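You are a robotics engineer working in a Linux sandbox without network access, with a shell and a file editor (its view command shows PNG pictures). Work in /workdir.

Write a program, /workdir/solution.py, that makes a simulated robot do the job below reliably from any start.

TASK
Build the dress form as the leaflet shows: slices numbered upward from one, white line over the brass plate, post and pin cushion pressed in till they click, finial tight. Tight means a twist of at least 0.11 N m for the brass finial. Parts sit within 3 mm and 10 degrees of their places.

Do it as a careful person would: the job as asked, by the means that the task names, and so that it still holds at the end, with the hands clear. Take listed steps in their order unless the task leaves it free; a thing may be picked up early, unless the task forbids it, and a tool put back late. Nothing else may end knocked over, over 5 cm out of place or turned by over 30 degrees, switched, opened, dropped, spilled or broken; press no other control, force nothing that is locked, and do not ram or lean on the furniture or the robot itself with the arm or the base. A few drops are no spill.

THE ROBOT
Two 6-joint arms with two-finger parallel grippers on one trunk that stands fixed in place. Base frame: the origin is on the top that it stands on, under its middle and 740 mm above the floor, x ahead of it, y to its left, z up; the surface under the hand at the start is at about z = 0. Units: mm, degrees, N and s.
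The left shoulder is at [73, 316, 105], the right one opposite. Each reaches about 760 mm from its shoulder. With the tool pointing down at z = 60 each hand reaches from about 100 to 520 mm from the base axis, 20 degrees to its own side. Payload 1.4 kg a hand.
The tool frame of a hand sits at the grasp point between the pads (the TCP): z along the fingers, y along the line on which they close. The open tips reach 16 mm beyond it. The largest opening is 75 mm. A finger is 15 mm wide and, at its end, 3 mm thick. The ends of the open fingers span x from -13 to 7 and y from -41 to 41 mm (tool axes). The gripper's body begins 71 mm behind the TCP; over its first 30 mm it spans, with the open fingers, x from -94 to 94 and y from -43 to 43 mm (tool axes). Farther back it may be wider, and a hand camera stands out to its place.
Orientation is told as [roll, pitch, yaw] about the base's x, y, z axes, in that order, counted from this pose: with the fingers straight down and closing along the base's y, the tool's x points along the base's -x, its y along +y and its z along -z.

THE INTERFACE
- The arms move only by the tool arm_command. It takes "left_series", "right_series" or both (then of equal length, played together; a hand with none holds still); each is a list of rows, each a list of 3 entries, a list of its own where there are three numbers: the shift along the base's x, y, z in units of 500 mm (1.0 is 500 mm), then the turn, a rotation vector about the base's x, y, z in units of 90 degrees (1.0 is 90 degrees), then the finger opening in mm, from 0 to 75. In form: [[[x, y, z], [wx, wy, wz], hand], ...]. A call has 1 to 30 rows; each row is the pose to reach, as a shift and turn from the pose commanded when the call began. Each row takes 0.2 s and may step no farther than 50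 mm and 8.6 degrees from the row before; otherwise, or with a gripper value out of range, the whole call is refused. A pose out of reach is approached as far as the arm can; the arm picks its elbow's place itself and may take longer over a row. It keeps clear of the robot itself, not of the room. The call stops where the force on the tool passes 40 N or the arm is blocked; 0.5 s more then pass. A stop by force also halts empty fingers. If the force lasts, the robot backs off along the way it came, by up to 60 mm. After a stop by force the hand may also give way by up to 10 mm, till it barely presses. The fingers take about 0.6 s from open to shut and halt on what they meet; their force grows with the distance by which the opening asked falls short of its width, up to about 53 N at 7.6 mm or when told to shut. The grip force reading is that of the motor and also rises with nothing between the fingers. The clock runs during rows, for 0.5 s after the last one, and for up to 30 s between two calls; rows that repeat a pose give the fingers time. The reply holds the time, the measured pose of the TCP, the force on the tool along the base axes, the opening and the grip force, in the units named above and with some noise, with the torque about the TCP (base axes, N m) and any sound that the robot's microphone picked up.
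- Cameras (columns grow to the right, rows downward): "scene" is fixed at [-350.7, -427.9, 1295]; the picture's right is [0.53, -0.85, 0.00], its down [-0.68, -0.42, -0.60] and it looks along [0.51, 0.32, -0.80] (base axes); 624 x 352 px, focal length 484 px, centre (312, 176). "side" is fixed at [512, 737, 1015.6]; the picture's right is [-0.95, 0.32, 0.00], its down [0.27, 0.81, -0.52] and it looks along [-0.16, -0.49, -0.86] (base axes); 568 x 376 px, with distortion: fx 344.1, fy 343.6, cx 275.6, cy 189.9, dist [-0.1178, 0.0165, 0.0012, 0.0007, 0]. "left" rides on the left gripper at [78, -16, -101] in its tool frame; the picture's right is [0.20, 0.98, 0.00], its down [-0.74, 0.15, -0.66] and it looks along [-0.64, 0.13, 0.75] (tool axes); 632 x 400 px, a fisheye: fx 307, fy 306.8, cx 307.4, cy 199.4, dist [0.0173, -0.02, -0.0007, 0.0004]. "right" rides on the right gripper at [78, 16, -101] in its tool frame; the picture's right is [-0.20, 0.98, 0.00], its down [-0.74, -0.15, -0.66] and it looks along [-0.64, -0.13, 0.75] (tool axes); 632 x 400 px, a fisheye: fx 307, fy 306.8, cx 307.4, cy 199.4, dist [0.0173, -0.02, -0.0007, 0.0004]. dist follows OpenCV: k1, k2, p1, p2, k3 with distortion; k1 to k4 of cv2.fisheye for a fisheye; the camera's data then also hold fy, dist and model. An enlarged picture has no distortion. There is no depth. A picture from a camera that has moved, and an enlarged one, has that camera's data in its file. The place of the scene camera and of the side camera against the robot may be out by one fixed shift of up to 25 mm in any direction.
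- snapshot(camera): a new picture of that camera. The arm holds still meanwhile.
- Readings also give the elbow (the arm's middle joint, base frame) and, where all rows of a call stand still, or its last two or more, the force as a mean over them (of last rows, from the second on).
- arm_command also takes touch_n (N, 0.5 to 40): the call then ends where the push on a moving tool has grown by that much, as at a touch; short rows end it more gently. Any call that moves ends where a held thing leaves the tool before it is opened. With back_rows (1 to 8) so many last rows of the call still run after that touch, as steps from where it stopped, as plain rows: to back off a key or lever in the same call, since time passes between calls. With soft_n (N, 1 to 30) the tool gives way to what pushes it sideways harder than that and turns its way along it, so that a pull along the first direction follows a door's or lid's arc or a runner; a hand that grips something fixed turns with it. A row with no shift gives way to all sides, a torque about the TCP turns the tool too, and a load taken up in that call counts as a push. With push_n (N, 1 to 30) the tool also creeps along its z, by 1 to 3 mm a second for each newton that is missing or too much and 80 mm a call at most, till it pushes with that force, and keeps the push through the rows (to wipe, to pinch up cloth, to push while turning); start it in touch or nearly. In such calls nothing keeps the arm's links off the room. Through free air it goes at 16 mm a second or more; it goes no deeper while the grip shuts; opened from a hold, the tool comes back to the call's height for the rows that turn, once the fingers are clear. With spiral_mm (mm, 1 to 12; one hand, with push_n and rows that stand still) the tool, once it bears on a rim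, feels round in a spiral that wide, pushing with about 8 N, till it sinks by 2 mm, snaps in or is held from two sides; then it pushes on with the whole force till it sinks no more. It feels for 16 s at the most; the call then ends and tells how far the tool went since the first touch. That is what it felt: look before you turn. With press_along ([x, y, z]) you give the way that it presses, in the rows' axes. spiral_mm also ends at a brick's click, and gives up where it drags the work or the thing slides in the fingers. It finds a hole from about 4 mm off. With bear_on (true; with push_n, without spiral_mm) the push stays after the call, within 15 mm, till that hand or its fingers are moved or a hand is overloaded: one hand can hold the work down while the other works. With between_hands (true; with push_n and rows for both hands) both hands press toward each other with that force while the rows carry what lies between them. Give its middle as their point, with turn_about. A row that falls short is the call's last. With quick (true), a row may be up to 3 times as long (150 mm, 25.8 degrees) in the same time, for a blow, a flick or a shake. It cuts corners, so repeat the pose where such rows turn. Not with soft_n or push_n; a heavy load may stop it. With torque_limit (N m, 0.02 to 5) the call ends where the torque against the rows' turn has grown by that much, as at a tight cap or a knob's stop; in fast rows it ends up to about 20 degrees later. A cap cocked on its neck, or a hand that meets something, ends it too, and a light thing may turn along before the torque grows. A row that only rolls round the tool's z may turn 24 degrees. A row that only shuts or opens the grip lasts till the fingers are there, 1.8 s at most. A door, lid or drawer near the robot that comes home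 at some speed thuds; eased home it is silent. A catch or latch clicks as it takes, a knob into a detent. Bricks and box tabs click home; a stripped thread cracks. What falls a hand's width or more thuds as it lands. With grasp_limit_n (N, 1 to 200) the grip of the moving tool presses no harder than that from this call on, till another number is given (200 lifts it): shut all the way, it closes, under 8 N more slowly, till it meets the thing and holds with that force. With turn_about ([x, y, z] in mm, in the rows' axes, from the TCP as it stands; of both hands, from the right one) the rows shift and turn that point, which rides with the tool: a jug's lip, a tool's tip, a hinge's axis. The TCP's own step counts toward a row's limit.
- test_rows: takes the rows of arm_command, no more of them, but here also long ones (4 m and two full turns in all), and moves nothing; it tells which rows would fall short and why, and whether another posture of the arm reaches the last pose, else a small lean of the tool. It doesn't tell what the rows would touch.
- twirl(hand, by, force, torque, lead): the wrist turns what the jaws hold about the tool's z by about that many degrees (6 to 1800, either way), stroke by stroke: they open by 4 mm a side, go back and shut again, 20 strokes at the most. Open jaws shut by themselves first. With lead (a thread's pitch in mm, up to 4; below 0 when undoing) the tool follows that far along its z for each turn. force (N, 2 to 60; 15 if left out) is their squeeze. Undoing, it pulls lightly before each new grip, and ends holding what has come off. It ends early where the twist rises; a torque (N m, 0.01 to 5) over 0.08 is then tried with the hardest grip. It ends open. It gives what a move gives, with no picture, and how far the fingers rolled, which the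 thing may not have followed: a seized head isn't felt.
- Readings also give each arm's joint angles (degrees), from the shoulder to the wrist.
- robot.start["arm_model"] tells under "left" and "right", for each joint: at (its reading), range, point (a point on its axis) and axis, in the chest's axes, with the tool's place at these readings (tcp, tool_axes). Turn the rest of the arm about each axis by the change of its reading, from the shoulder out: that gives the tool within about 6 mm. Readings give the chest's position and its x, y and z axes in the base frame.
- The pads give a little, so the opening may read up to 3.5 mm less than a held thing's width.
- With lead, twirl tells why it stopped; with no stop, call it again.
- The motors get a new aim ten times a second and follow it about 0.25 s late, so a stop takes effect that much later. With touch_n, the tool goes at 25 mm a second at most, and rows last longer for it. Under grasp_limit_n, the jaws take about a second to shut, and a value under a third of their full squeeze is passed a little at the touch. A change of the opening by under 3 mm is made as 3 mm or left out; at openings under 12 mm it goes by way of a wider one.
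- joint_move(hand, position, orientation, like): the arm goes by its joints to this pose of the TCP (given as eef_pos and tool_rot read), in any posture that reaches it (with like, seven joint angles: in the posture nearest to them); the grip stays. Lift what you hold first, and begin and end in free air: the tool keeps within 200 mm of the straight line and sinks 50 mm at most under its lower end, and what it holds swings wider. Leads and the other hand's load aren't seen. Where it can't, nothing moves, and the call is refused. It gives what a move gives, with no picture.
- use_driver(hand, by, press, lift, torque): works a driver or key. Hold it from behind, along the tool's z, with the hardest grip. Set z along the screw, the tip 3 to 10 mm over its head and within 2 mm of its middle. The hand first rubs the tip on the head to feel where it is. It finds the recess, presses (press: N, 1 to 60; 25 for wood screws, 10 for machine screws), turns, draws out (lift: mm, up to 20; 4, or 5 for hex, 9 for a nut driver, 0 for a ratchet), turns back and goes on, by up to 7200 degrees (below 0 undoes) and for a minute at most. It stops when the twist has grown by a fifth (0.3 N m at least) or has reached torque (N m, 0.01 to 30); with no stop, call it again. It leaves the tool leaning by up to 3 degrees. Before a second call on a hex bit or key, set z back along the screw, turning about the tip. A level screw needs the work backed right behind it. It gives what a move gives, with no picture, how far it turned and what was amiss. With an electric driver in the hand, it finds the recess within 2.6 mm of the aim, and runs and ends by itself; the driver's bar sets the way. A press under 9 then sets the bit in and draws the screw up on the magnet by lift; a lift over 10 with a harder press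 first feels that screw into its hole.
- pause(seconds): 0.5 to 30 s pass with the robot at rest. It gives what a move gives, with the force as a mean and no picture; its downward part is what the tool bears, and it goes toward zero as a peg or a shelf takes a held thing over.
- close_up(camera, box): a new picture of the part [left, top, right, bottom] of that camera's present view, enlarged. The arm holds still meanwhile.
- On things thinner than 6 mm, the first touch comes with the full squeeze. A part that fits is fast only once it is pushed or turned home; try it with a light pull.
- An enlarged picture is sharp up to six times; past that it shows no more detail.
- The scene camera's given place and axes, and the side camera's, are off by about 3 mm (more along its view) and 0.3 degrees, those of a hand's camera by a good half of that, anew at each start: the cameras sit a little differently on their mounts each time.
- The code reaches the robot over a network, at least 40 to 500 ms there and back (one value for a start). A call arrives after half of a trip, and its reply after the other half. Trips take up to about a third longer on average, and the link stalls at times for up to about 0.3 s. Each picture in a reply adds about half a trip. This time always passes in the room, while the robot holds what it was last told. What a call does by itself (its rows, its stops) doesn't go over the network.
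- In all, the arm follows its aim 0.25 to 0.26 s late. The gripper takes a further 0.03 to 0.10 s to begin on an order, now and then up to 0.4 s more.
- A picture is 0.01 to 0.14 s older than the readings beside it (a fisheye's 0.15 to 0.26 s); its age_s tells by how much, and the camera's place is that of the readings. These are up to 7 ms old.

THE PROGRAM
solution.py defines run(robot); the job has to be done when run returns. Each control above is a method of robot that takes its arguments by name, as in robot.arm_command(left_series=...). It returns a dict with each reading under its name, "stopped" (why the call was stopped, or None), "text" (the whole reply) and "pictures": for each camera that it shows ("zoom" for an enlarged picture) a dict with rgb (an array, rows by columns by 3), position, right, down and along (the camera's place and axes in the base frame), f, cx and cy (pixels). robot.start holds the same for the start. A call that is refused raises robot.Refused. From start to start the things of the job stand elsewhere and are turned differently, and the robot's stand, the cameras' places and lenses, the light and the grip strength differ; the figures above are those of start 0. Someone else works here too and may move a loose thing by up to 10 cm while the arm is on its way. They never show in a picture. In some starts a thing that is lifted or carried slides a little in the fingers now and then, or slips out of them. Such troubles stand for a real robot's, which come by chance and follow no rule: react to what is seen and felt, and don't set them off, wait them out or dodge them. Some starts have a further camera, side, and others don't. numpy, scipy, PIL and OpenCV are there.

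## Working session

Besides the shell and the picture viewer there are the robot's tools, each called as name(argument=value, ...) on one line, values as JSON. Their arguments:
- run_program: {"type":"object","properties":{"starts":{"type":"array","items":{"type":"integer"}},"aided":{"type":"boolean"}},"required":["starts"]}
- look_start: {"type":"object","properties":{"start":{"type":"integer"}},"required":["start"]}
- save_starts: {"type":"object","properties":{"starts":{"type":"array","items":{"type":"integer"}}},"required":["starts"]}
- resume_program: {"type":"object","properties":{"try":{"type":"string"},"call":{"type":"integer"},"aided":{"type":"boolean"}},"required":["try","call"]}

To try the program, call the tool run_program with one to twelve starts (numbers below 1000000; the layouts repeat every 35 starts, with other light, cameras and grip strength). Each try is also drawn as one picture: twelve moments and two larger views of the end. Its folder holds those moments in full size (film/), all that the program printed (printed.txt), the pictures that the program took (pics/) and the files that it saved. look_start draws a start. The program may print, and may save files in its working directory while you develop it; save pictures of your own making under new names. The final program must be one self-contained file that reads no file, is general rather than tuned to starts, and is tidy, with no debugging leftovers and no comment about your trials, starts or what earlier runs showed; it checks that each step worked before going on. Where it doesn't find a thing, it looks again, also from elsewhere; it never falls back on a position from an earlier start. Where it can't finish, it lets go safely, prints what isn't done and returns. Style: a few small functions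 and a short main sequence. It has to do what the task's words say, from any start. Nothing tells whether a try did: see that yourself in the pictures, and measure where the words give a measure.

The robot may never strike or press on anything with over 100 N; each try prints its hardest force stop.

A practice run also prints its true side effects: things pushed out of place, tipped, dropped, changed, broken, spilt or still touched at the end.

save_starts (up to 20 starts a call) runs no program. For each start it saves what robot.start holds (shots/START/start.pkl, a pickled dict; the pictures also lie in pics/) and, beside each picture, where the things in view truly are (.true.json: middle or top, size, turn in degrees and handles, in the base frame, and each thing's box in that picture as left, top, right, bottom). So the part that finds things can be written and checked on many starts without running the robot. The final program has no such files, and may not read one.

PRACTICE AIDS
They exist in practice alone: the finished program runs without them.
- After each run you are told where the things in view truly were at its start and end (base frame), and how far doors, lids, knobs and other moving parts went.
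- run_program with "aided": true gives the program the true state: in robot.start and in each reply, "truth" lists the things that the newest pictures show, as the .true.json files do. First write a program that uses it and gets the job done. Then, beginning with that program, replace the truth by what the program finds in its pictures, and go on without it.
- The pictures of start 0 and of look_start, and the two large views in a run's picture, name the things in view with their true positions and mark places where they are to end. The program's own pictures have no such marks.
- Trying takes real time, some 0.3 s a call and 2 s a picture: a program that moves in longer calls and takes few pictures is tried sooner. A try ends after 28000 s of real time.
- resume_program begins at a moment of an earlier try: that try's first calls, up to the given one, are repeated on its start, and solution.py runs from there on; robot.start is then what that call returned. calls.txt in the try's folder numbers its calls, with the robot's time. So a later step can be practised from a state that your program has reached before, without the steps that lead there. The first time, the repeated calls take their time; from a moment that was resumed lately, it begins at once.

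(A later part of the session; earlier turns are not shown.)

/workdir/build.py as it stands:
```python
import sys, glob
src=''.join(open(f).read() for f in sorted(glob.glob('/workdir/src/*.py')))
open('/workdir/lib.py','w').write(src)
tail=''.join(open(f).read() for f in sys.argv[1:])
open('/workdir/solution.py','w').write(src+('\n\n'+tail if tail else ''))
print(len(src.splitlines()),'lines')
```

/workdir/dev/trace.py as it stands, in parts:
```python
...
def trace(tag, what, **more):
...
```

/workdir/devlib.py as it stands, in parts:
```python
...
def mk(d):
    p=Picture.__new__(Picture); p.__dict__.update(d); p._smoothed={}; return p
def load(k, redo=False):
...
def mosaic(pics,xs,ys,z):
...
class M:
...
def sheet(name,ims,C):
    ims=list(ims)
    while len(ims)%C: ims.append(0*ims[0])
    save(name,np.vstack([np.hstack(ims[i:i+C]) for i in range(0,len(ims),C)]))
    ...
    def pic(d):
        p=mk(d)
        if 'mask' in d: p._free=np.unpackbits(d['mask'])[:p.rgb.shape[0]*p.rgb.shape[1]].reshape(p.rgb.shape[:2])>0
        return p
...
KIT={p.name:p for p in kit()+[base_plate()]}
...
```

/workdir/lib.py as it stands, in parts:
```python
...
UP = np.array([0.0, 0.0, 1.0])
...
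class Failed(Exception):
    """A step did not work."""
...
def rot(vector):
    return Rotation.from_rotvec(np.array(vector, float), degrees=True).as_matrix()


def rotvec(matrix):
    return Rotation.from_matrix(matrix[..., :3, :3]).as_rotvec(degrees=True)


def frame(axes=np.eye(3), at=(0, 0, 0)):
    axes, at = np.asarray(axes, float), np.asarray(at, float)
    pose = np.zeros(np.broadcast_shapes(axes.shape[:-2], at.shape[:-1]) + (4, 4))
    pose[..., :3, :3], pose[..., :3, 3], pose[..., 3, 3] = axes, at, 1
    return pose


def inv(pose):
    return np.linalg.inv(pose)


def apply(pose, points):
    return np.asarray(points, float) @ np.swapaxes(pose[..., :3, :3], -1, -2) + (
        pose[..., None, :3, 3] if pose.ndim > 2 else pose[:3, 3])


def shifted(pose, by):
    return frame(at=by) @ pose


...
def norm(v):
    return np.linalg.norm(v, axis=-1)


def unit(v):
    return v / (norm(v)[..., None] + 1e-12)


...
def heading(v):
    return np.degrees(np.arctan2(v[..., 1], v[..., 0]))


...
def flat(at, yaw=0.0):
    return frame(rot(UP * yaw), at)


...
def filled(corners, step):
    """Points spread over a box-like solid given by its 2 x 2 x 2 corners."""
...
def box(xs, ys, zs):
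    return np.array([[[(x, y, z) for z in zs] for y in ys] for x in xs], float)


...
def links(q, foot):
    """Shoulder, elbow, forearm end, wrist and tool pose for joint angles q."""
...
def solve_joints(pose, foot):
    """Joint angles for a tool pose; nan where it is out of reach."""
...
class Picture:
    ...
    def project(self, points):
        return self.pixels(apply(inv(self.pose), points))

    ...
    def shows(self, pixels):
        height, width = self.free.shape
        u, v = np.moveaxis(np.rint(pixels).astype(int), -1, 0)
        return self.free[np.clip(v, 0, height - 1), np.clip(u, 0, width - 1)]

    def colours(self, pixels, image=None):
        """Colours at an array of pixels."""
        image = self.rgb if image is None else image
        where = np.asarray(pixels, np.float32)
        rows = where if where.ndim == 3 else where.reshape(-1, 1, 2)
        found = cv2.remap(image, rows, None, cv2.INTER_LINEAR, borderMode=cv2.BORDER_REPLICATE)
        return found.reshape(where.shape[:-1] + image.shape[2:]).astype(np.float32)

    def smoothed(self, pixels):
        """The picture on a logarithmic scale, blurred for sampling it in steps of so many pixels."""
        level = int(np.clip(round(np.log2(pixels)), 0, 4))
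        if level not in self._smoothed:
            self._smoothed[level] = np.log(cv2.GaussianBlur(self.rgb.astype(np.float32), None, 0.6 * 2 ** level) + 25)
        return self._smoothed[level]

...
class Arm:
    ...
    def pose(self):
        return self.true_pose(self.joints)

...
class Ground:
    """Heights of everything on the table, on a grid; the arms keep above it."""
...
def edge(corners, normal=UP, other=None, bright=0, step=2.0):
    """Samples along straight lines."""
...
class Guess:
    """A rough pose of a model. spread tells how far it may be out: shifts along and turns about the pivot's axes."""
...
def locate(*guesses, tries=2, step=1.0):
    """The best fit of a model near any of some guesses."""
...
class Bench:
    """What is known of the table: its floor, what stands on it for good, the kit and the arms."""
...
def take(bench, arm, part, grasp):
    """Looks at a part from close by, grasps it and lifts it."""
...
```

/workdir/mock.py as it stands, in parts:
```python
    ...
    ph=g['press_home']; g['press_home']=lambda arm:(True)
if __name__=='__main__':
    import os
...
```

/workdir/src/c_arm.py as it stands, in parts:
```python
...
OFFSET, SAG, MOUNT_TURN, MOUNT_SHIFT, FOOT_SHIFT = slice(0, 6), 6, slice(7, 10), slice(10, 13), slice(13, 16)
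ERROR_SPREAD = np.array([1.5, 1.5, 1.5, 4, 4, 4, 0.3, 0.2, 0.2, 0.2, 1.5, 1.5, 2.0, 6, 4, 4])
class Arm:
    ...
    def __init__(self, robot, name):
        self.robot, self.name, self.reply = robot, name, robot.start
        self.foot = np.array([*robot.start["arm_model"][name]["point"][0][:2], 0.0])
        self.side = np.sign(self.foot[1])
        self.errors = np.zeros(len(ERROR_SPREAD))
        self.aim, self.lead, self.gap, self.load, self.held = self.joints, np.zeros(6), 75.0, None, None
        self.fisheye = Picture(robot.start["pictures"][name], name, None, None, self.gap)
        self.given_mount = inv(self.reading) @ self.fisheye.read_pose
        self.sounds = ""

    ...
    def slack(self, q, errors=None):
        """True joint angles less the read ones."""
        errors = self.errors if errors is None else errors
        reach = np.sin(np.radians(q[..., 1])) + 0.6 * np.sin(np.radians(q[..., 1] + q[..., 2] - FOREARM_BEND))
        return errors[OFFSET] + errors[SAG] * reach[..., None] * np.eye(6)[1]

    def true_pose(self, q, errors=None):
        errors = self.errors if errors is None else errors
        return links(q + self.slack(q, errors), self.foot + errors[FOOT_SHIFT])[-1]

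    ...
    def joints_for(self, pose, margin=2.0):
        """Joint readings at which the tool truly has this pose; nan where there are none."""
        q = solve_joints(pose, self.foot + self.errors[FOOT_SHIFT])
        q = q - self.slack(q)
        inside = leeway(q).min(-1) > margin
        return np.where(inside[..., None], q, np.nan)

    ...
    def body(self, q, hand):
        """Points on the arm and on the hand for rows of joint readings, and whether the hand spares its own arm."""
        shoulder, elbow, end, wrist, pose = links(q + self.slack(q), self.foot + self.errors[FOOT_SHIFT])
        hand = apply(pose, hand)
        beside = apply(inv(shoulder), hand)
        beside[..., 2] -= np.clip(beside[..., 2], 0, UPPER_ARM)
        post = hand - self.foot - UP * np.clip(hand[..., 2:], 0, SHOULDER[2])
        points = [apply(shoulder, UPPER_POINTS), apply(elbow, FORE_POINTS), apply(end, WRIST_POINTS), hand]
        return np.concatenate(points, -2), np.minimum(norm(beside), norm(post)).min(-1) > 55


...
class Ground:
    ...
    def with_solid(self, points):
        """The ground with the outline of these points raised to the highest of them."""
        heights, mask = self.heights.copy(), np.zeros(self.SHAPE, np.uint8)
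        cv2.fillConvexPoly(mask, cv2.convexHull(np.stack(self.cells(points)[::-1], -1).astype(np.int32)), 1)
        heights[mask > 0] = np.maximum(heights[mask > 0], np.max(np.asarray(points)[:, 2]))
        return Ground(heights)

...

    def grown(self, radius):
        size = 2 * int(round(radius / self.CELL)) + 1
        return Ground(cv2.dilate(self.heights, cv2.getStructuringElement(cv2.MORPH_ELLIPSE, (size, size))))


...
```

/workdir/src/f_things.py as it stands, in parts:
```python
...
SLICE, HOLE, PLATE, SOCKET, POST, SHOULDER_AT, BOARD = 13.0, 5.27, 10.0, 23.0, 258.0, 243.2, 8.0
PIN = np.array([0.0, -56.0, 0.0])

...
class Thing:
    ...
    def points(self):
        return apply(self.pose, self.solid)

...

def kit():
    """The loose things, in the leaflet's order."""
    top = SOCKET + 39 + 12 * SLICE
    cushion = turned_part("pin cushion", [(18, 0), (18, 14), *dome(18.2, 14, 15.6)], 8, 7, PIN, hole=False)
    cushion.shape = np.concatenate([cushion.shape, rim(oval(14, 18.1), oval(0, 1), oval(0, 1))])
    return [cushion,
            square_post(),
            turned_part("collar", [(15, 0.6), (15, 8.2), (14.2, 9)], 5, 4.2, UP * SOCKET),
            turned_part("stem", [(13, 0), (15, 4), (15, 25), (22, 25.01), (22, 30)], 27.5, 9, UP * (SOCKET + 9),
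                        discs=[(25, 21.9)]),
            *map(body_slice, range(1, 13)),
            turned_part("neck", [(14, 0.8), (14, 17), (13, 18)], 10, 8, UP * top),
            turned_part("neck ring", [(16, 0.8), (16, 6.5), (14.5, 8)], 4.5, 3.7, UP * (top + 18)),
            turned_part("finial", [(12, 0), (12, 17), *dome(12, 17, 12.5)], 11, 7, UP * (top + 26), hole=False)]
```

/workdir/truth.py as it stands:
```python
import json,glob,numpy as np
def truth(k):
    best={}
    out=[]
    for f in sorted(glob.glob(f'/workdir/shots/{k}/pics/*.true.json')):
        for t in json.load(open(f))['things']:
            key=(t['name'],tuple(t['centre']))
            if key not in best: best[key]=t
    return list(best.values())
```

View /workdir/v/a.png

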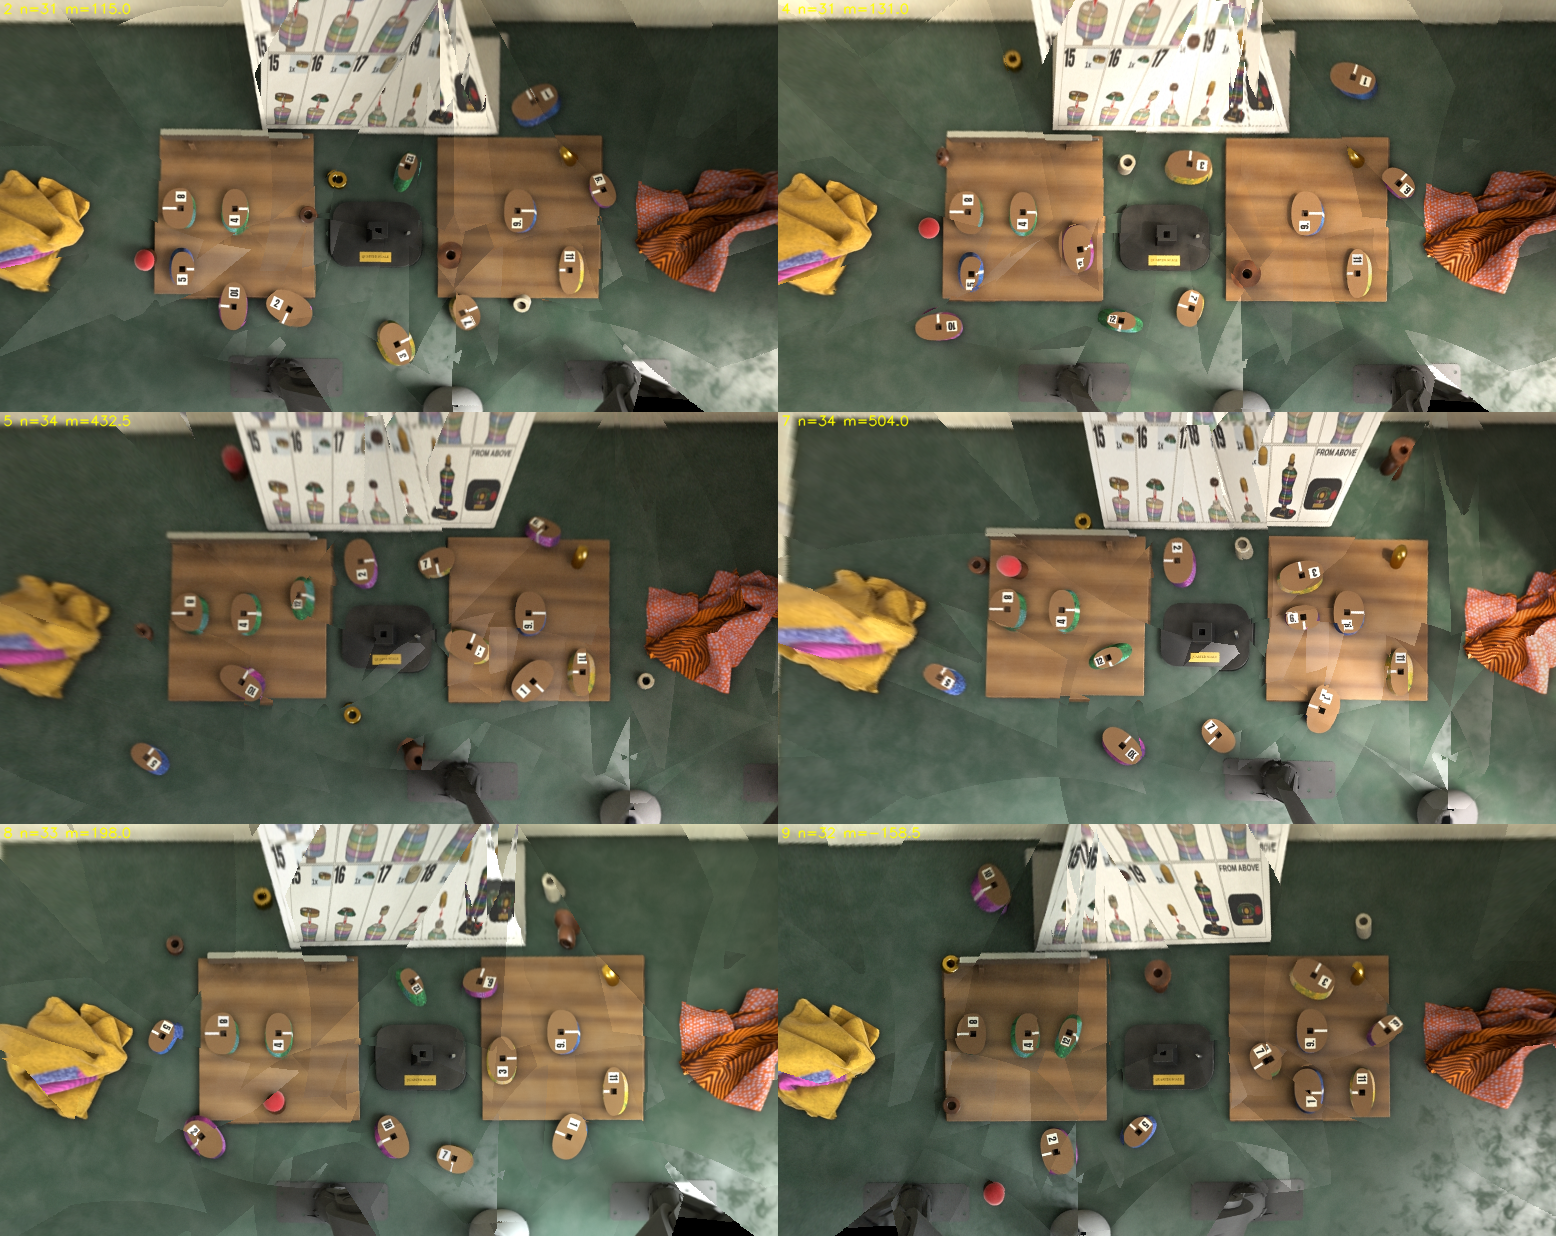

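View /workdir/v/b.png

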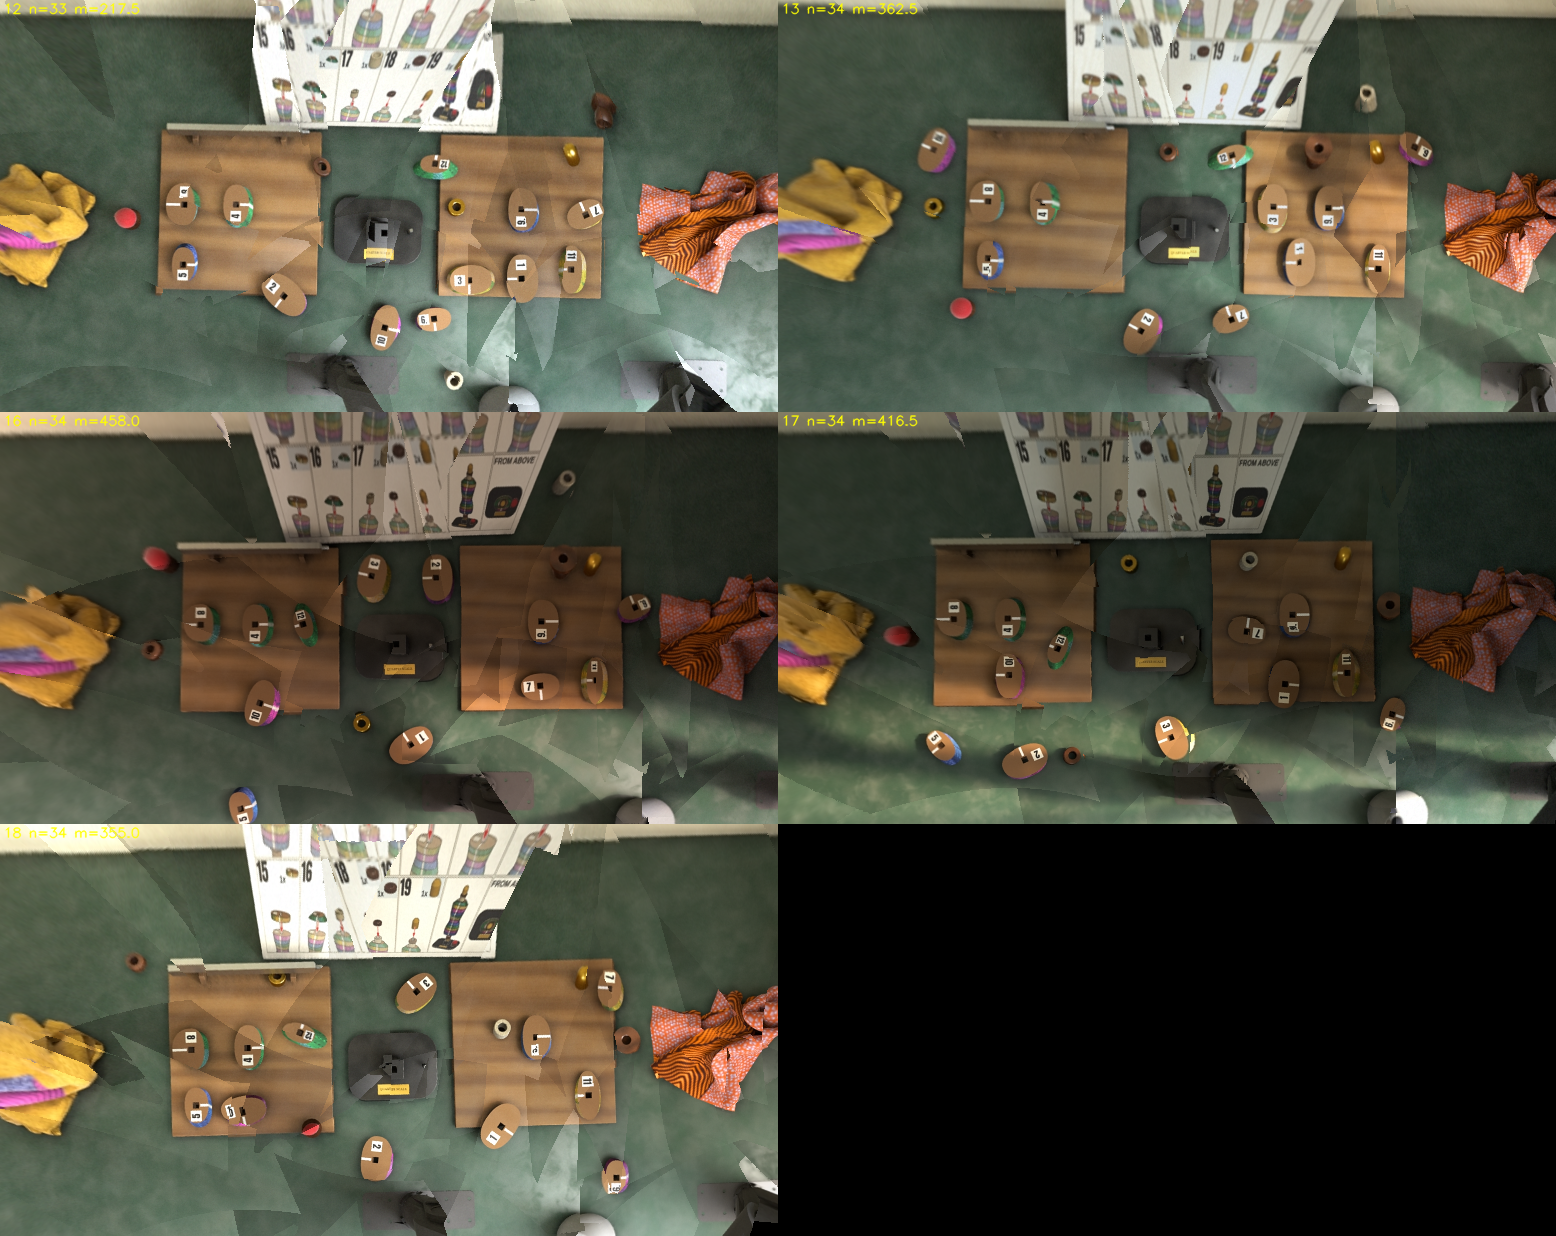

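```bash
cd /workdir && export OMP_NUM_THREADS=1 OPENBLAS_NUM_THREADS=1 && python3 - <<'E'
from devlib import *
from truth import truth
for k in (0,2,4,5,7,8,9,12,13,16,17,18):
    arms,pics,P=load(k)
    h,_=np.histogram(P[:,2],np.arange(-9,33,2))
    print(k,len(P),h,'hi',(P[:,2]>60).sum(), 'foot z',[round(a.errors[15],1) for a in arms])
E
```

```text
0 1025 [ 0  1  2  3  6 28 31 19 31 48 29 31 26 27 57 43 18 16 17 14] hi 471 foot z [np.float64(-0.4), np.float64(0.4)]
2 952 [ 0  2  6  7 22 22 36 27 50 42 13 15 25 27 41 40  8 15 17 24] hi 425 foot z [np.float64(0.3), np.float64(-0.3)]
4 815 [ 1  0  1  2  3  7 32 24 30 22 26 48 21 36 12 25 39 18 21  5] hi 351 foot z [np.float64(0.0), np.float64(-0.0)]
5 999 [ 0  0  1  2 42 64 42 38 36 51 37 38 36 40 57 51 14 12 17 19] hi 286 foot z [np.float64(0.3), np.float64(-0.3)]
7 991 [ 0  3  3  7 72 78 42 38 47 48 42 28 44 41 52 38 18  5 11  8] hi 274 foot z [np.float64(0.7), np.float64(-0.7)]
8 1025 [ 0  0  0  0  0  5 56 31 22 29 31 47 54 31 18 28 61 20 25  7] hi 434 foot z [np.float64(0.9), np.float64(-0.9)]
9 877 [ 0  0  0  1  0  4  7  8 12 22 32 29 54 13 31 76 44 19  9 15] hi 414 foot z [np.float64(-0.5), np.float64(0.5)]
12 1079 [ 0  0  0  2 41 34 33 22 26 50 36 34 28 43 88 41 26 17 13 15] hi 416 foot z [np.float64(0.3), np.float64(-0.3)]
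13 1151 [ 1  0  1  0  2  9 98 44 32 35 43 44 51 36 38 55 48 25 25 14] hi 409 foot z [np.float64(1.5), np.float64(-1.5)]
16 823 [ 0  0  1  0  5 27 35 26 34 37 38 38 30 31 35 54 62 10 12 17] hi 244 foot z [np.float64(-0.8), np.float64(0.8)]
17 711 [ 0  0  1  5 22 37 27 20 28 30 29 14 18 22 55 36 13 11 16  8] hi 253 foot z [np.float64(0.6), np.float64(-0.6)]
18 944 [ 0  0  0  0  0  1  6 86 43 26 30 44 47 50 41 30 33 42 27 15] hi 272 foot z [np.float64(-2.2), np.float64(2.2)]
```

```bash
cd /workdir && export OMP_NUM_THREADS=1 OPENBLAS_NUM_THREADS=1 && cat > t_z.py <<'E'
from devlib import *
from truth import truth
import time
def best(pics,p,n=5):
    sc=[(pic.shows(pic.project(p+np.array([[0,0,0],[30,0,0],[-30,0,0],[0,30,0],[0,-30,0]]))).all())*(-unit(p-pic.eye)[2])**.5/norm(p-pic.eye) for pic in pics]
    return [pics[i] for i in np.argsort(sc)[::-1][:n] if sc[i]>0]
out={}
for k in (0,2,4,5,7,8,9,12,13,16,17,18):
    arms,pics,P=load(k)
    T=[t for t in truth(k) if 'slice' in t['name']]
    rows=[];t0=time.time()
    for t in T:
        if t['tilt']>1: continue
        c=np.array(t['centre']); 
        cands=[n for n in range(1,13) if ['blue','pink','yellow','green'][(n-1)%4] in t['name']]
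        n=min(cands,key=lambda n: abs(np.ptp(KIT[f'slice {n}'].solid[:,1])-t['size'][0])+abs(np.ptp(KIT[f'slice {n}'].solid[:,0])-t['size'][1]))
        m=KIT[f'slice {n}']; pose=flat((c[0],c[1],t['foot_top_z'][0]+2),t['yaw']-90)
        f=locate(Guess(m,pose,best(pics,c),(10,10,3,.1,.1,3)),step=2.0)
        f=locate(Guess(m,f.pose,best(pics,f.pose[:3,3]),(2,2,3,.1,.1,3)))
        if f.score>.5: rows.append([*f.pose[:2,3],f.pose[2,3]-t['foot_top_z'][0],f.score,*c[:2]])
    R=np.array(rows); A=np.c_[np.ones(len(R)),(R[:,:2]-R[:,:2].mean(0))/1000]
    co=np.linalg.lstsq(A,R[:,2],rcond=None)[0]
    a=R[:,4]+1j*R[:,5]; b=R[:,0]+1j*R[:,1]; s=np.linalg.lstsq(np.c_[a,np.ones(len(a))],b,rcond=None)[0]
    out[k]=(s,co[0])
    print(k,len(R),len(T),'plane',co,'res',(R[:,2]-A@co).std().round(2),'score',R[:,3].mean().round(2),'scale',abs(s[0]).round(4),'yaw',np.degrees(np.angle(s[0])).round(1),'xyres',np.abs(a*s[0]+s[1]-b).std().round(1),round(time.time()-t0,1))
pickle.dump(out,open('data/gauge.pkl','wb'))
E
python3 t_z.py
```

```text
0 11 12 plane [ -0.44 -16.22  -3.33] res 0.41 score 0.55 scale 0.9949 yaw -1.5 xyres 1.2 4.8
2 8 12 plane [ -1.04 -20.38  -0.74] res 0.32 score 0.59 scale 0.9948 yaw -0.4 xyres 1.1 3.5
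4 11 12 plane [  3.2  -14.7   -0.33] res 0.39 score 0.68 scale 0.9972 yaw -0.1 xyres 1.3 4.4
5 2 12 plane [-1.32 -2.18 -2.77] res 0.0 score 0.52 scale 0.9845 yaw -0.0 xyres 0.0 3.8
7 11 12 plane [ -0.3  -17.14   0.87] res 0.2 score 0.66 scale 0.9964 yaw -0.5 xyres 1.3 4.1
8 9 12 plane [ 2.79 -7.24 -0.39] res 0.22 score 0.64 scale 0.9935 yaw 0.3 xyres 1.1 4.1
9 12 12 plane [  1.75 -10.48  -1.77] res 0.22 score 0.65 scale 0.9964 yaw 0.4 xyres 1.5 4.9
12 10 12 plane [  0.42 -15.39   0.71] res 0.29 score 0.61 scale 0.9946 yaw -1.2 xyres 1.1 3.9
13 5 12 plane [ 1.89 -5.42 -0.81] res 0.15 score 0.54 scale 0.9909 yaw -1.3 xyres 1.1 3.7
16 11 12 plane [  1.78 -15.21  -0.54] res 0.29 score 0.63 scale 0.9955 yaw 0.3 xyres 1.3 4.4
17 11 11 plane [  0.01 -17.4    0.15] res 0.32 score 0.63 scale 0.9936 yaw 0.5 xyres 1.0 4.0
18 11 12 plane [ 6.04 -5.44  2.29] res 0.3 score 0.69 scale 0.996 yaw 1.6 xyres 1.1 4.8
```

```bash
cd /workdir && export OMP_NUM_THREADS=1 OPENBLAS_NUM_THREADS=1 && cat > t_o.py <<'E'
from devlib import *
import time,sys
def overhead(pictures, places, count=5):
    layers, merits = [], []
    for picture in pictures:
        pixels, away = picture.project(places), picture.eye - places
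        layers.append(picture.colours(pixels, picture.smoothed(1)))
        merits.append(picture.shows(pixels) * away[..., 2] / norm(away) ** 2)
    best = np.argsort(np.array(merits,np.float32), 0)[-count:]
    seen = np.take_along_axis(np.array(merits), best, 0) > 0
    L=np.take_along_axis(np.array(layers), best[..., None], 0)
    return np.ma.median(np.ma.array(L,mask=np.repeat(~seen[...,None],3,-1)),0).filled(0)
if __name__=='__main__':
  ims=[]
  for k in (0,9,16):
    arms,pics,P=load(k); t=time.time()
    G=Ground.PLACES[::2,::2]
    im=overhead(pics,np.dstack([G,np.full(G.shape[:2],6)]))
    print(time.time()-t)
    a=im[...,0]-im[...,1]; b=im[...,1]-im[...,2]
    ims+=[np.exp(im)-25, np.dstack([128+a*300]*3), np.dstack([128+b*300]*3)]
  sheet('a',[i[::-1,::-1] for i in ims],3)
E
python3 t_o.py
```

```text
1.461798906326294
1.1257987022399902
1.2506752014160156
```

View /workdir/v/a.png

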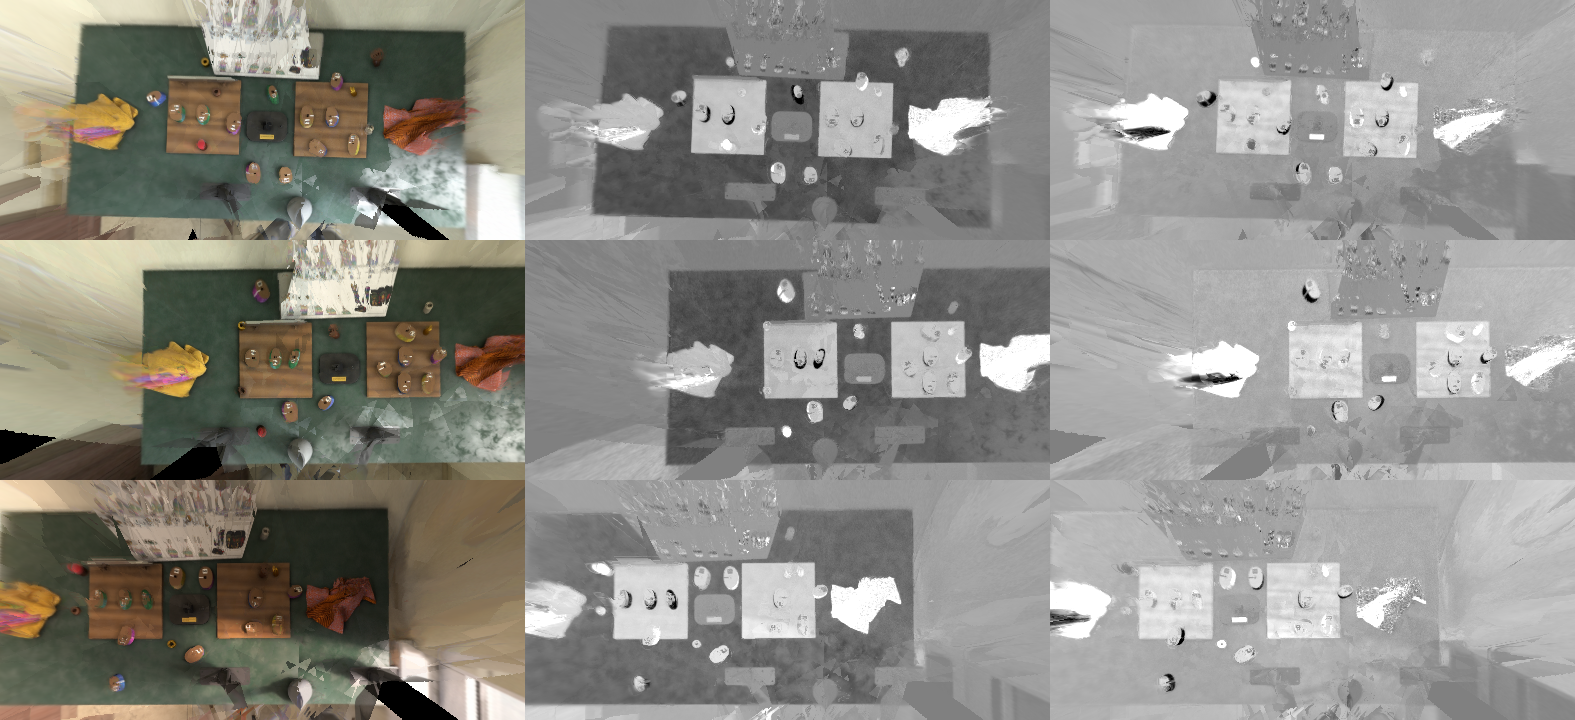

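```bash
cd /workdir && export OMP_NUM_THREADS=1 OPENBLAS_NUM_THREADS=1 && python3 - <<'E'
from devlib import *
C=pickle.load(open('runs/009_start0/close.pkl','rb'))
print({k:len(v) for k,v in C.items()})
arms,pics,P=load(0)
ims=[]
for n in ('post','tip','foot'):
    for d in C[n][:2]: ims.append(cv2.resize(mk(d).rgb,(400,400)))
near=[p for p in pics if norm(p.eye-[500,380,20])<420]
for z in (6,18):
    im=mosaic(near,np.arange(560,440,-.25),np.arange(540,240,-.25),z); ims2=im
    ims+=[im[40:440,i*400:(i+1)*400].astype(np.uint8) for i in range(3)]
sheet('a',ims,3)
E
```

```text
{'s3': 4, 's9': 4, 's1': 4, 's11': 4, 'neck': 4, 's6': 3, 'finial': 4, 'stem': 1, 'socket': 7, 's5': 3, 's8': 4, 's4': 4, 's4_wide': 4, 'ring': 3, 'collar': 1, 'cushion': 4, 's2': 4, 's10': 4, 'tip': 1, 'post': 2, 'foot': 3, 'base': 4, 'base_wide': 4, 's12': 3, 's7': 3}
```

View /workdir/v/a.png

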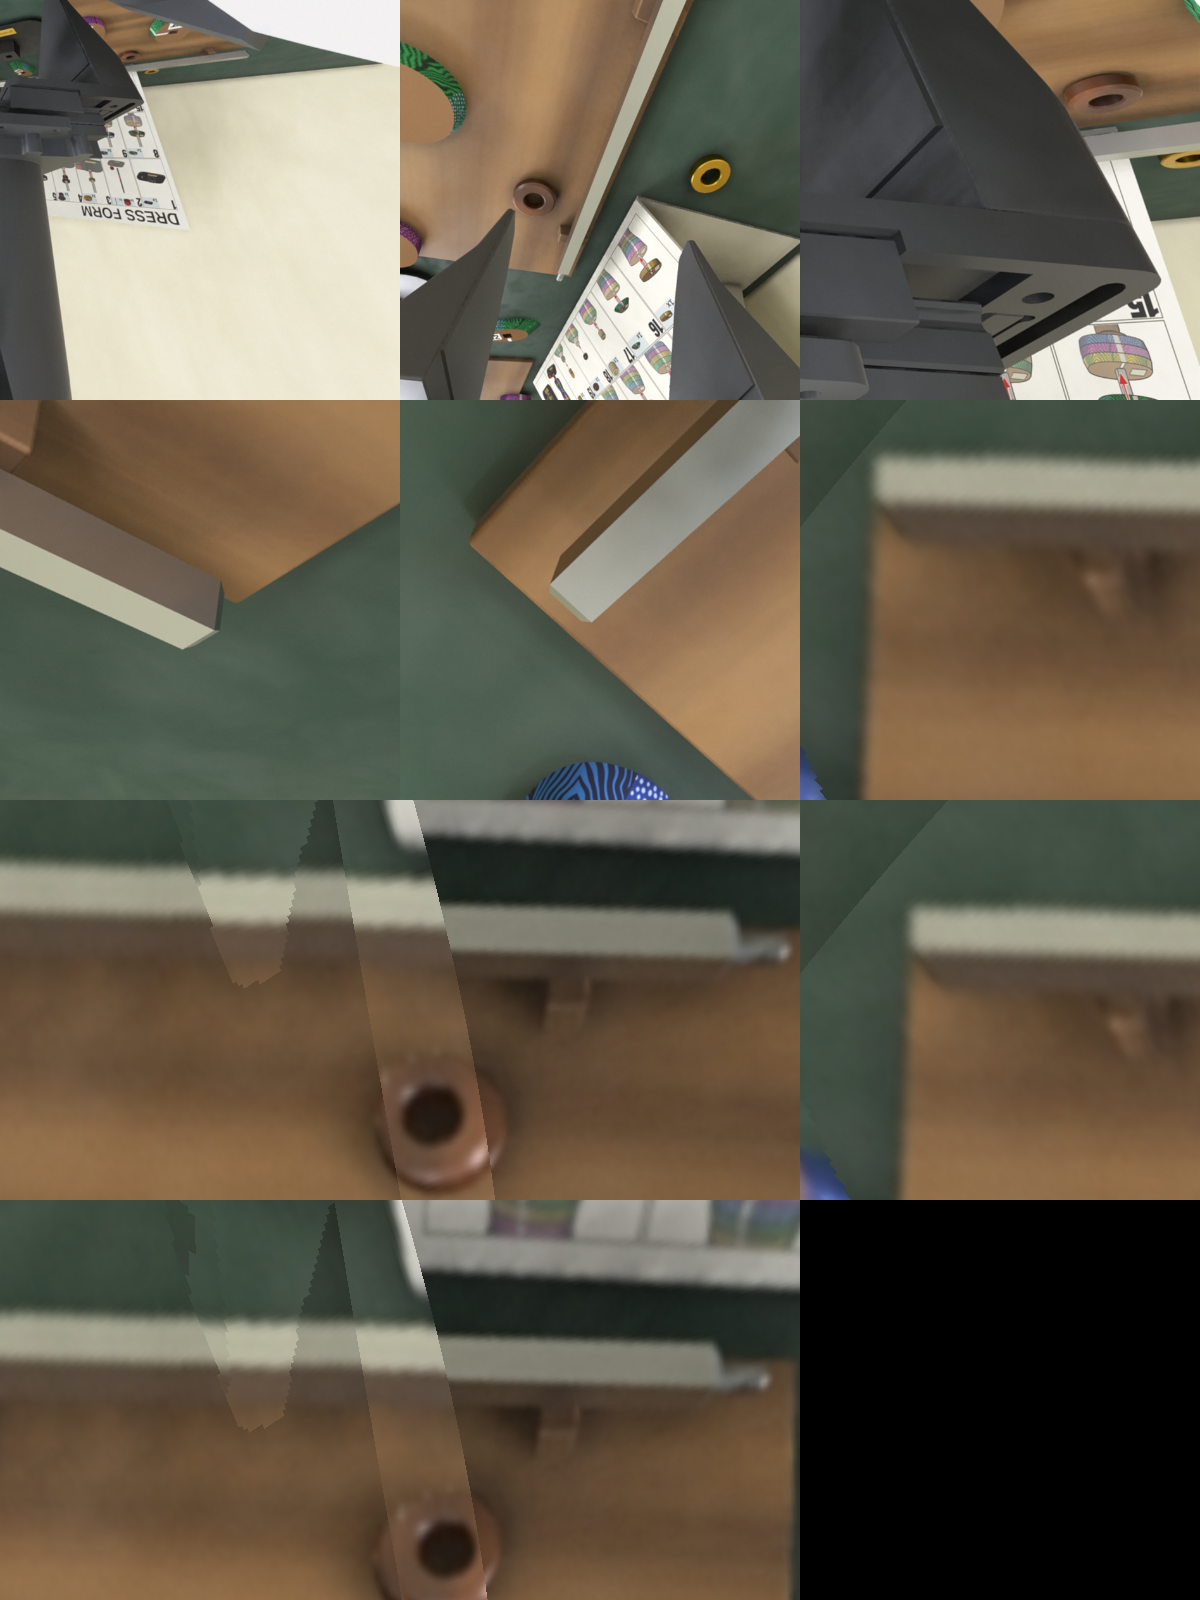

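```bash
cd /workdir && export OMP_NUM_THREADS=1 OPENBLAS_NUM_THREADS=1 && python3 - <<'E'
import re
s=open('src/c_arm.py').read()
s=s.replace("""        self.errors = np.zeros(len(ERROR_SPREAD))
""","""        self.errors, self.stand = np.zeros(len(ERROR_SPREAD)), frame()
""")
s=s.replace("return links(q + self.slack(q, errors), self.foot + errors[FOOT_SHIFT])[-1]","return self.stand @ links(q + self.slack(q, errors), self.foot + errors[FOOT_SHIFT])[-1]")
s=s.replace("q = solve_joints(pose, self.foot + self.errors[FOOT_SHIFT])","q = solve_joints(inv(self.stand) @ pose, self.foot + self.errors[FOOT_SHIFT])")
s=s.replace("shoulder, elbow, end, wrist, pose = links(q + self.slack(q), self.foot + self.errors[FOOT_SHIFT])","shoulder, elbow, end, _, pose = self.stand @ links(q + self.slack(q), self.foot + self.errors[FOOT_SHIFT])")
open('src/c_arm.py','w').write(s)
E
cat > src/h_table.py <<'E'


# ---------------------------------------------------------------- mapping the table

def overhead(pictures, places):
    """Logarithmic colours at places: the median of the pictures that see them best; nan where none does."""
    layers, merits = [], []
    for picture in pictures:
        pixels, away = picture.project(places), picture.eye - places
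        layers.append(picture.colours(pixels, picture.smoothed(1)))
        merits.append((picture.shows(pixels) * away[..., 2] / norm(away) ** 2).astype(np.float32))
    best = np.argsort(merits, 0)[-5:]
    hidden = np.take_along_axis(np.array(merits), best, 0) <= 0
    layers = np.ma.array(np.take_along_axis(np.array(layers), best[..., None], 0), mask=np.stack([hidden] * 3, -1))
    return np.ma.median(layers, 0).filled(np.nan)


def inside(points, xs, ys):
    return (points[..., 0] > xs[0]) & (points[..., 0] < xs[1]) & (points[..., 1] > ys[0]) & (points[..., 1] < ys[1])


def pattern_places(image, places, pattern, turns, count):
    """Level poses at which a pattern of weighted rectangles (weight, xs, ys) answers an image of places best."""
    cell = norm(places[1, 0, :2] - places[0, 0, :2])
    reach = int(max(np.hypot(np.abs(xs).max(), np.abs(ys).max()) for _, xs, ys in pattern) / cell)
    grid = np.moveaxis(np.indices((2 * reach + 1,) * 2) - reach, 0, -1) * cell
    answers = []
    for turn in turns:
        masks = [weight * inside(grid @ rot(UP * turn)[:2, :2], xs, ys) for weight, xs, ys in pattern]
        answers.append(cv2.filter2D(np.nan_to_num(image).astype(np.float32), -1, sum(mask / np.count_nonzero(mask) for mask in masks)))
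    best, turn = np.max(answers, 0), np.take(turns, np.argmax(answers, 0))
    peaks = np.argwhere(best == ndimage.maximum_filter(best, reach))
    return [flat(places[i, k], turn[i, k]) for i, k in sorted(peaks, key=lambda peak: -best[tuple(peak)])[:count]]


def best_views(pictures, point, count):
    away = np.array([picture.eye for picture in pictures]) - point
    merit = [picture.shows(picture.project(point)) for picture in pictures] * away[:, 2] / norm(away) ** 2
    return [pictures[i] for i in np.argsort(-merit)[:count] if merit[i] > 0]


def find_boards(pictures):
    """Poses of the two boards; they are redder than what is around them."""
    places = np.dstack([Ground.PLACES, np.full(Ground.SHAPE, BOARD)])[::2, ::2]
    red, green, _ = np.moveaxis(overhead(pictures, places), -1, 0)
    board, (x, y) = tray(), BOARD_SIZE / 2
    pattern = [(1, (-x, x), (-y, y)), (-1, (-x - 30, x + 30), (-y - 30, y + 30))]
    fits = []
    for pose in pattern_places(np.clip(red - green, -0.15, 0.2), places, pattern, range(-44, 46, 2), 4):
        views = best_views(pictures, pose[:3, 3], 12)
        fit = locate(Guess(board, shifted(pose, -BOARD * UP), views, (3, 3, 6, 1, 1, 1)), step=2.5)
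        fits.append(locate(Guess(board, fit.pose, views, (2, 2, 2, 1, 1, 1))))
    fits = sorted(fits, key=lambda fit: -fit.score)
    trace("boards", [round(fit.score, 2) for fit in fits])
    if len(fits) < 2 or fits[1].score < 0.3:
        raise Failed("the boards are not seen")
    return np.array([fit.pose for fit in fits[:2]])


def levelling(points):
    """The move that brings a nearly level plane through some points to z = 0."""
    x, y, z = np.linalg.lstsq(points * [1, 1, 0] + UP, points[:, 2], rcond=None)[0]
    return frame(rot(np.degrees([-y, x, 0]))) @ frame(at=-z * UP)


def leaflet_heights(points):
    """Heights of the leaning plane on which most of the high landmarks lie."""
    high = points[points[:, 2] > 50]
    if len(high) < 20:
        raise Failed("the leaflet is not seen")
    triples = high[np.random.default_rng(0).integers(len(high), size=(300, 3))]
    normals = unit(np.cross(triples[:, 1] - triples[:, 0], triples[:, 2] - triples[:, 0]))
    near = np.abs(high @ normals.T - np.sum(normals * triples[:, 0], 1)) < 4 * norm(normals) - 1e-3
    sheet = high[near[:, near.sum(0).argmax()]]
    normal = np.linalg.svd(sheet - sheet.mean(0), full_matrices=False)[2][2]
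    across = unit(np.cross(normal, UP))
    low, top = np.percentile(sheet @ across, [0.5, 99.5])
    heights = sheet.mean(0) @ normal / normal[2] - Ground.PLACES @ normal[:2] / normal[2]
    trace("leaflet", np.round([len(sheet), low, top, top - low, np.degrees(np.arcsin(abs(normal[2])))]))
    return np.clip(heights, 0, 300) * (np.abs(Ground.PLACES @ across[:2] - (low + top) / 2) < (top - low) / 2 + 18)


def map_table(bench, pictures, points):
    """Levels the frame on the table and maps the boards, the leaflet, the cloths and the walls."""
    boards = find_boards(pictures)
    level = levelling(apply(boards, tray().solid[::2]).reshape(-1, 3))
    for arm in bench.arms:
        arm.stand = level @ arm.stand
    for picture in pictures:
        picture.pose = level @ picture.pose
    bench.boards, bench.floor = [flat(pose[:3, 3] * [1, 1, 0], heading(pose[:3, 0])) for pose in level @ boards], Ground()
    for pose in bench.boards:
        bench.floor = bench.floor.with_solid(apply(pose, tray().solid))
    red, green, _ = np.moveaxis(overhead(pictures, bench.floor.surface[::2, ::2]), -1, 0)
    redness, wood = np.kron(red - green, np.ones((2, 2))), bench.floor.heights > 0
    mat = np.nanmedian(redness[(bench.floor.grown(60).heights > 0) & ~wood])
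    redness = (redness - mat) / (np.nanmedian(redness[wood]) - mat)
    local = apply(inv(bench.boards[0]), bench.floor.surface)
    (_, left), (back, right) = np.percentile(local[Ground(redness < 0.25).opened(24).heights > 0, :2], [0.02, 99.98], 0)
    cloths = Ground((redness > 0.5) & (bench.floor.grown(12).heights == 0)).opened(36).grown(14).heights
    walls = ~inside(local, (-np.inf, back), (left, right))
    bench.fixed = Ground(np.max([900 * walls, 45 * cloths, leaflet_heights(apply(level, points))], 0))
E
python3 - <<'E'
s=open('/workdir/src/c_arm.py').read()
s=s.replace("""    def grown(self, radius):
        size = 2 * int(round(radius / self.CELL)) + 1
        return Ground(cv2.dilate(self.heights, cv2.getStructuringElement(cv2.MORPH_ELLIPSE, (size, size))))
""","""    def grown(self, radius, how=cv2.MORPH_DILATE):
        size = 2 * int(round(radius / self.CELL)) + 1
        return Ground(cv2.morphologyEx(self.heights, how, cv2.getStructuringElement(cv2.MORPH_ELLIPSE, (size, size))))

    def opened(self, radius):
        return self.grown(radius, cv2.MORPH_OPEN)

    @property
    def surface(self):
        return np.dstack([self.PLACES, self.heights])
""")
open('/workdir/src/c_arm.py','w').write(s)
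s=open('/workdir/src/f_things.py').read()
s=s.replace("PIN = np.array([0.0, -56.0, 0.0])","PIN, BOARD_SIZE = np.array([0.0, -56.0, 0.0]), np.array([298.0, 290.0])")
s=s.replace("def kit():",'''def tray():
    """A board on which parts lie."""
    corners = box(*np.outer(BOARD_SIZE, [-0.5, 0.5]), (0, BOARD))
    ring = corners[[0, 1, 1, 0, 0], [0, 0, 1, 1, 0]]
    shape = [edge([a[k], b[k]], unit(np.cross(b[k] - a[k], UP)), face, step=6) for a, b in zip(ring, ring[1:]) for k, face in enumerate((-UP, UP))]
    return Thing("board", np.concatenate(shape), corners.reshape(-1, 3))


def kit():''')
open('/workdir/src/f_things.py','w').write(s)
E
cat >> devlib.py <<'E'
lib.trace=lambda *a,**k: print('  ',*a,k or '')
def bench_for(k):
    arms,pics,P=load(k)
    b=Bench(arms[0].robot); b.arms=arms
    return b,pics,P
E
python3 build.py && cat > t_m.py <<'E'
from devlib import *
import time
ims=[]
for k in (0,2,4,5,7,8,9,12,13,16,17,18):
    b,pics,P=bench_for(k); t=time.time()
    map_table(b,pics,P)
    print(k,'t',round(time.time()-t,1),'stand',b.arms[0].stand[:3,3],rotvec(b.arms[0].stand),[(B[:2,3],round(heading(B[:3,0]),1)) for B in b.boards], norm(b.boards[0][:3,3]-b.boards[1][:3,3]).round(1))
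    im=np.nan_to_num(np.exp(overhead(pics,b.floor.surface[::2,::2]))-25)
    for g,c in ((b.floor.heights>0,(255,255,255)),(b.fixed.heights>0,(255,0,0)),(b.fixed.heights>100,(255,255,0))):
        m=g[::2,::2]; im[m&~ndimage.binary_erosion(m)]=c
    ims.append(im[::-1,::-1])
sheet('a',ims,3)
E
python3 t_m.py
```

```text
1754 lines
   boards [0.52, 0.5, 0.18, 0.1] 
   leaflet [ 489. -362.   33.  395.   30.] 
0 t 5.3 stand [ 0.04  0.02 -3.64] [ 0.26 -0.69  0.  ] [(array([ 359.08, -125.89]), np.float64(-1.6)), (array([372.39, 383.5 ]), np.float64(-1.6))] 509.6
   boards [0.5, 0.5, 0.18, 0.15] 
   leaflet [443. -54. 340. 394.  30.] 
2 t 4.9 stand [ 0.1   0.01 -5.11] [ 0.06 -1.07  0.  ] [(array([ 353.37, -117.32]), np.float64(-0.4)), (array([357.54, 392.64]), np.float64(-0.5))] 510.0
   boards [0.62, 0.54, 0.18, 0.15] 
   leaflet [ 358. -323.   68.  392.   30.] 
4 t 4.6 stand [ 0.09  0.01 -6.74] [ 0.11 -0.73  0.  ] [(array([ 347.44, -119.52]), np.float64(-0.3)), (array([349.35, 390.28]), np.float64(-0.3))] 509.8
   boards [0.45, 0.39, 0.18, 0.17] 
   leaflet [293. 254. 651. 396.  30.] 
5 t 4.8 stand [ 0.03  0.   -3.07] [ 0.09 -0.58  0.  ] [(array([370.18, 181.78]), np.float64(-0.2)), (array([372.16, 690.91]), np.float64(-0.2))] 509.1
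   boards [0.53, 0.46, 0.18, 0.09] 
   leaflet [ 261. -603. -223.  379.   30.] 
7 t 5.4 stand [ 0.03 -0.   -2.47] [-0.07 -0.65  0.  ] [(array([372.38, 180.14]), np.float64(-0.7)), (array([377.6, 689.7]), np.float64(-0.7))] 509.6
   boards [0.58, 0.52, 0.11, 0.11] 
   leaflet [439. -33. 358. 391.  30.] 
8 t 5.2 stand [ 0.02  0.   -4.02] [ 0.07 -0.29  0.  ] [(array([ 356.94, -113.25]), np.float64(0.2)), (array([354.71, 396.4 ]), np.float64(0.3))] 509.7
   boards [0.58, 0.55, 0.16, 0.16] 
   leaflet [421. -48. 348. 396.  30.] 
9 t 5.1 stand [ 0.03  0.   -3.91] [ 0.07 -0.51  0.  ] [(array([ 360.07, -414.11]), np.float64(0.5)), (array([355.17,  95.31]), np.float64(0.4))] 509.4
   boards [0.55, 0.44, 0.22, 0.15] 
   leaflet [ 428. -436.  -51.  385.   30.] 
12 t 5.4 stand [ 0.02 -0.   -2.46] [-0.03 -0.55  0.  ] [(array([354.82, -19.59]), np.float64(-1.0)), (array([363.85, 490.18]), np.float64(-1.2))] 509.9
   boards [0.56, 0.37, 0.14, 0.12] 
   leaflet [ 384. -530. -149.  381.   30.] 
13 t 5.7 stand [ 0.02  0.01 -3.85] [ 0.11 -0.26  0.  ] [(array([356.8 ,  76.46]), np.float64(-1.3)), (array([367.88, 585.35]), np.float64(-1.2))] 509.0
   boards [0.55, 0.45, 0.15, 0.14] 
   leaflet [ 247. -601. -222.  379.   30.] 
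16 t 5.1 stand [ 0.06  0.01 -5.07] [ 0.09 -0.65  0.  ] [(array([354.87, 184.26]), np.float64(0.3)), (array([351.99, 694.29]), np.float64(0.3))] 510.0
   boards [0.52, 0.51, 0.19, 0.18] 
   leaflet [260. 247. 620. 373.  30.] 
17 t 5.7 stand [ 0.04  0.   -3.17] [ 0.04 -0.75  0.  ] [(array([367.95, 190.65]), np.float64(0.6)), (array([362.99, 699.76]), np.float64(0.5))] 509.1
   boards [0.58, 0.46, 0.17, 0.09] 
   leaflet [ 237. -546. -175.  371.   30.] 
18 t 5.5 stand [ 0.02 -0.02 -5.45] [-0.18 -0.22  0.  ] [(array([347.08,  95.24]), np.float64(1.8)), (array([331.55, 604.86]), np.float64(1.7))] 509.9
```

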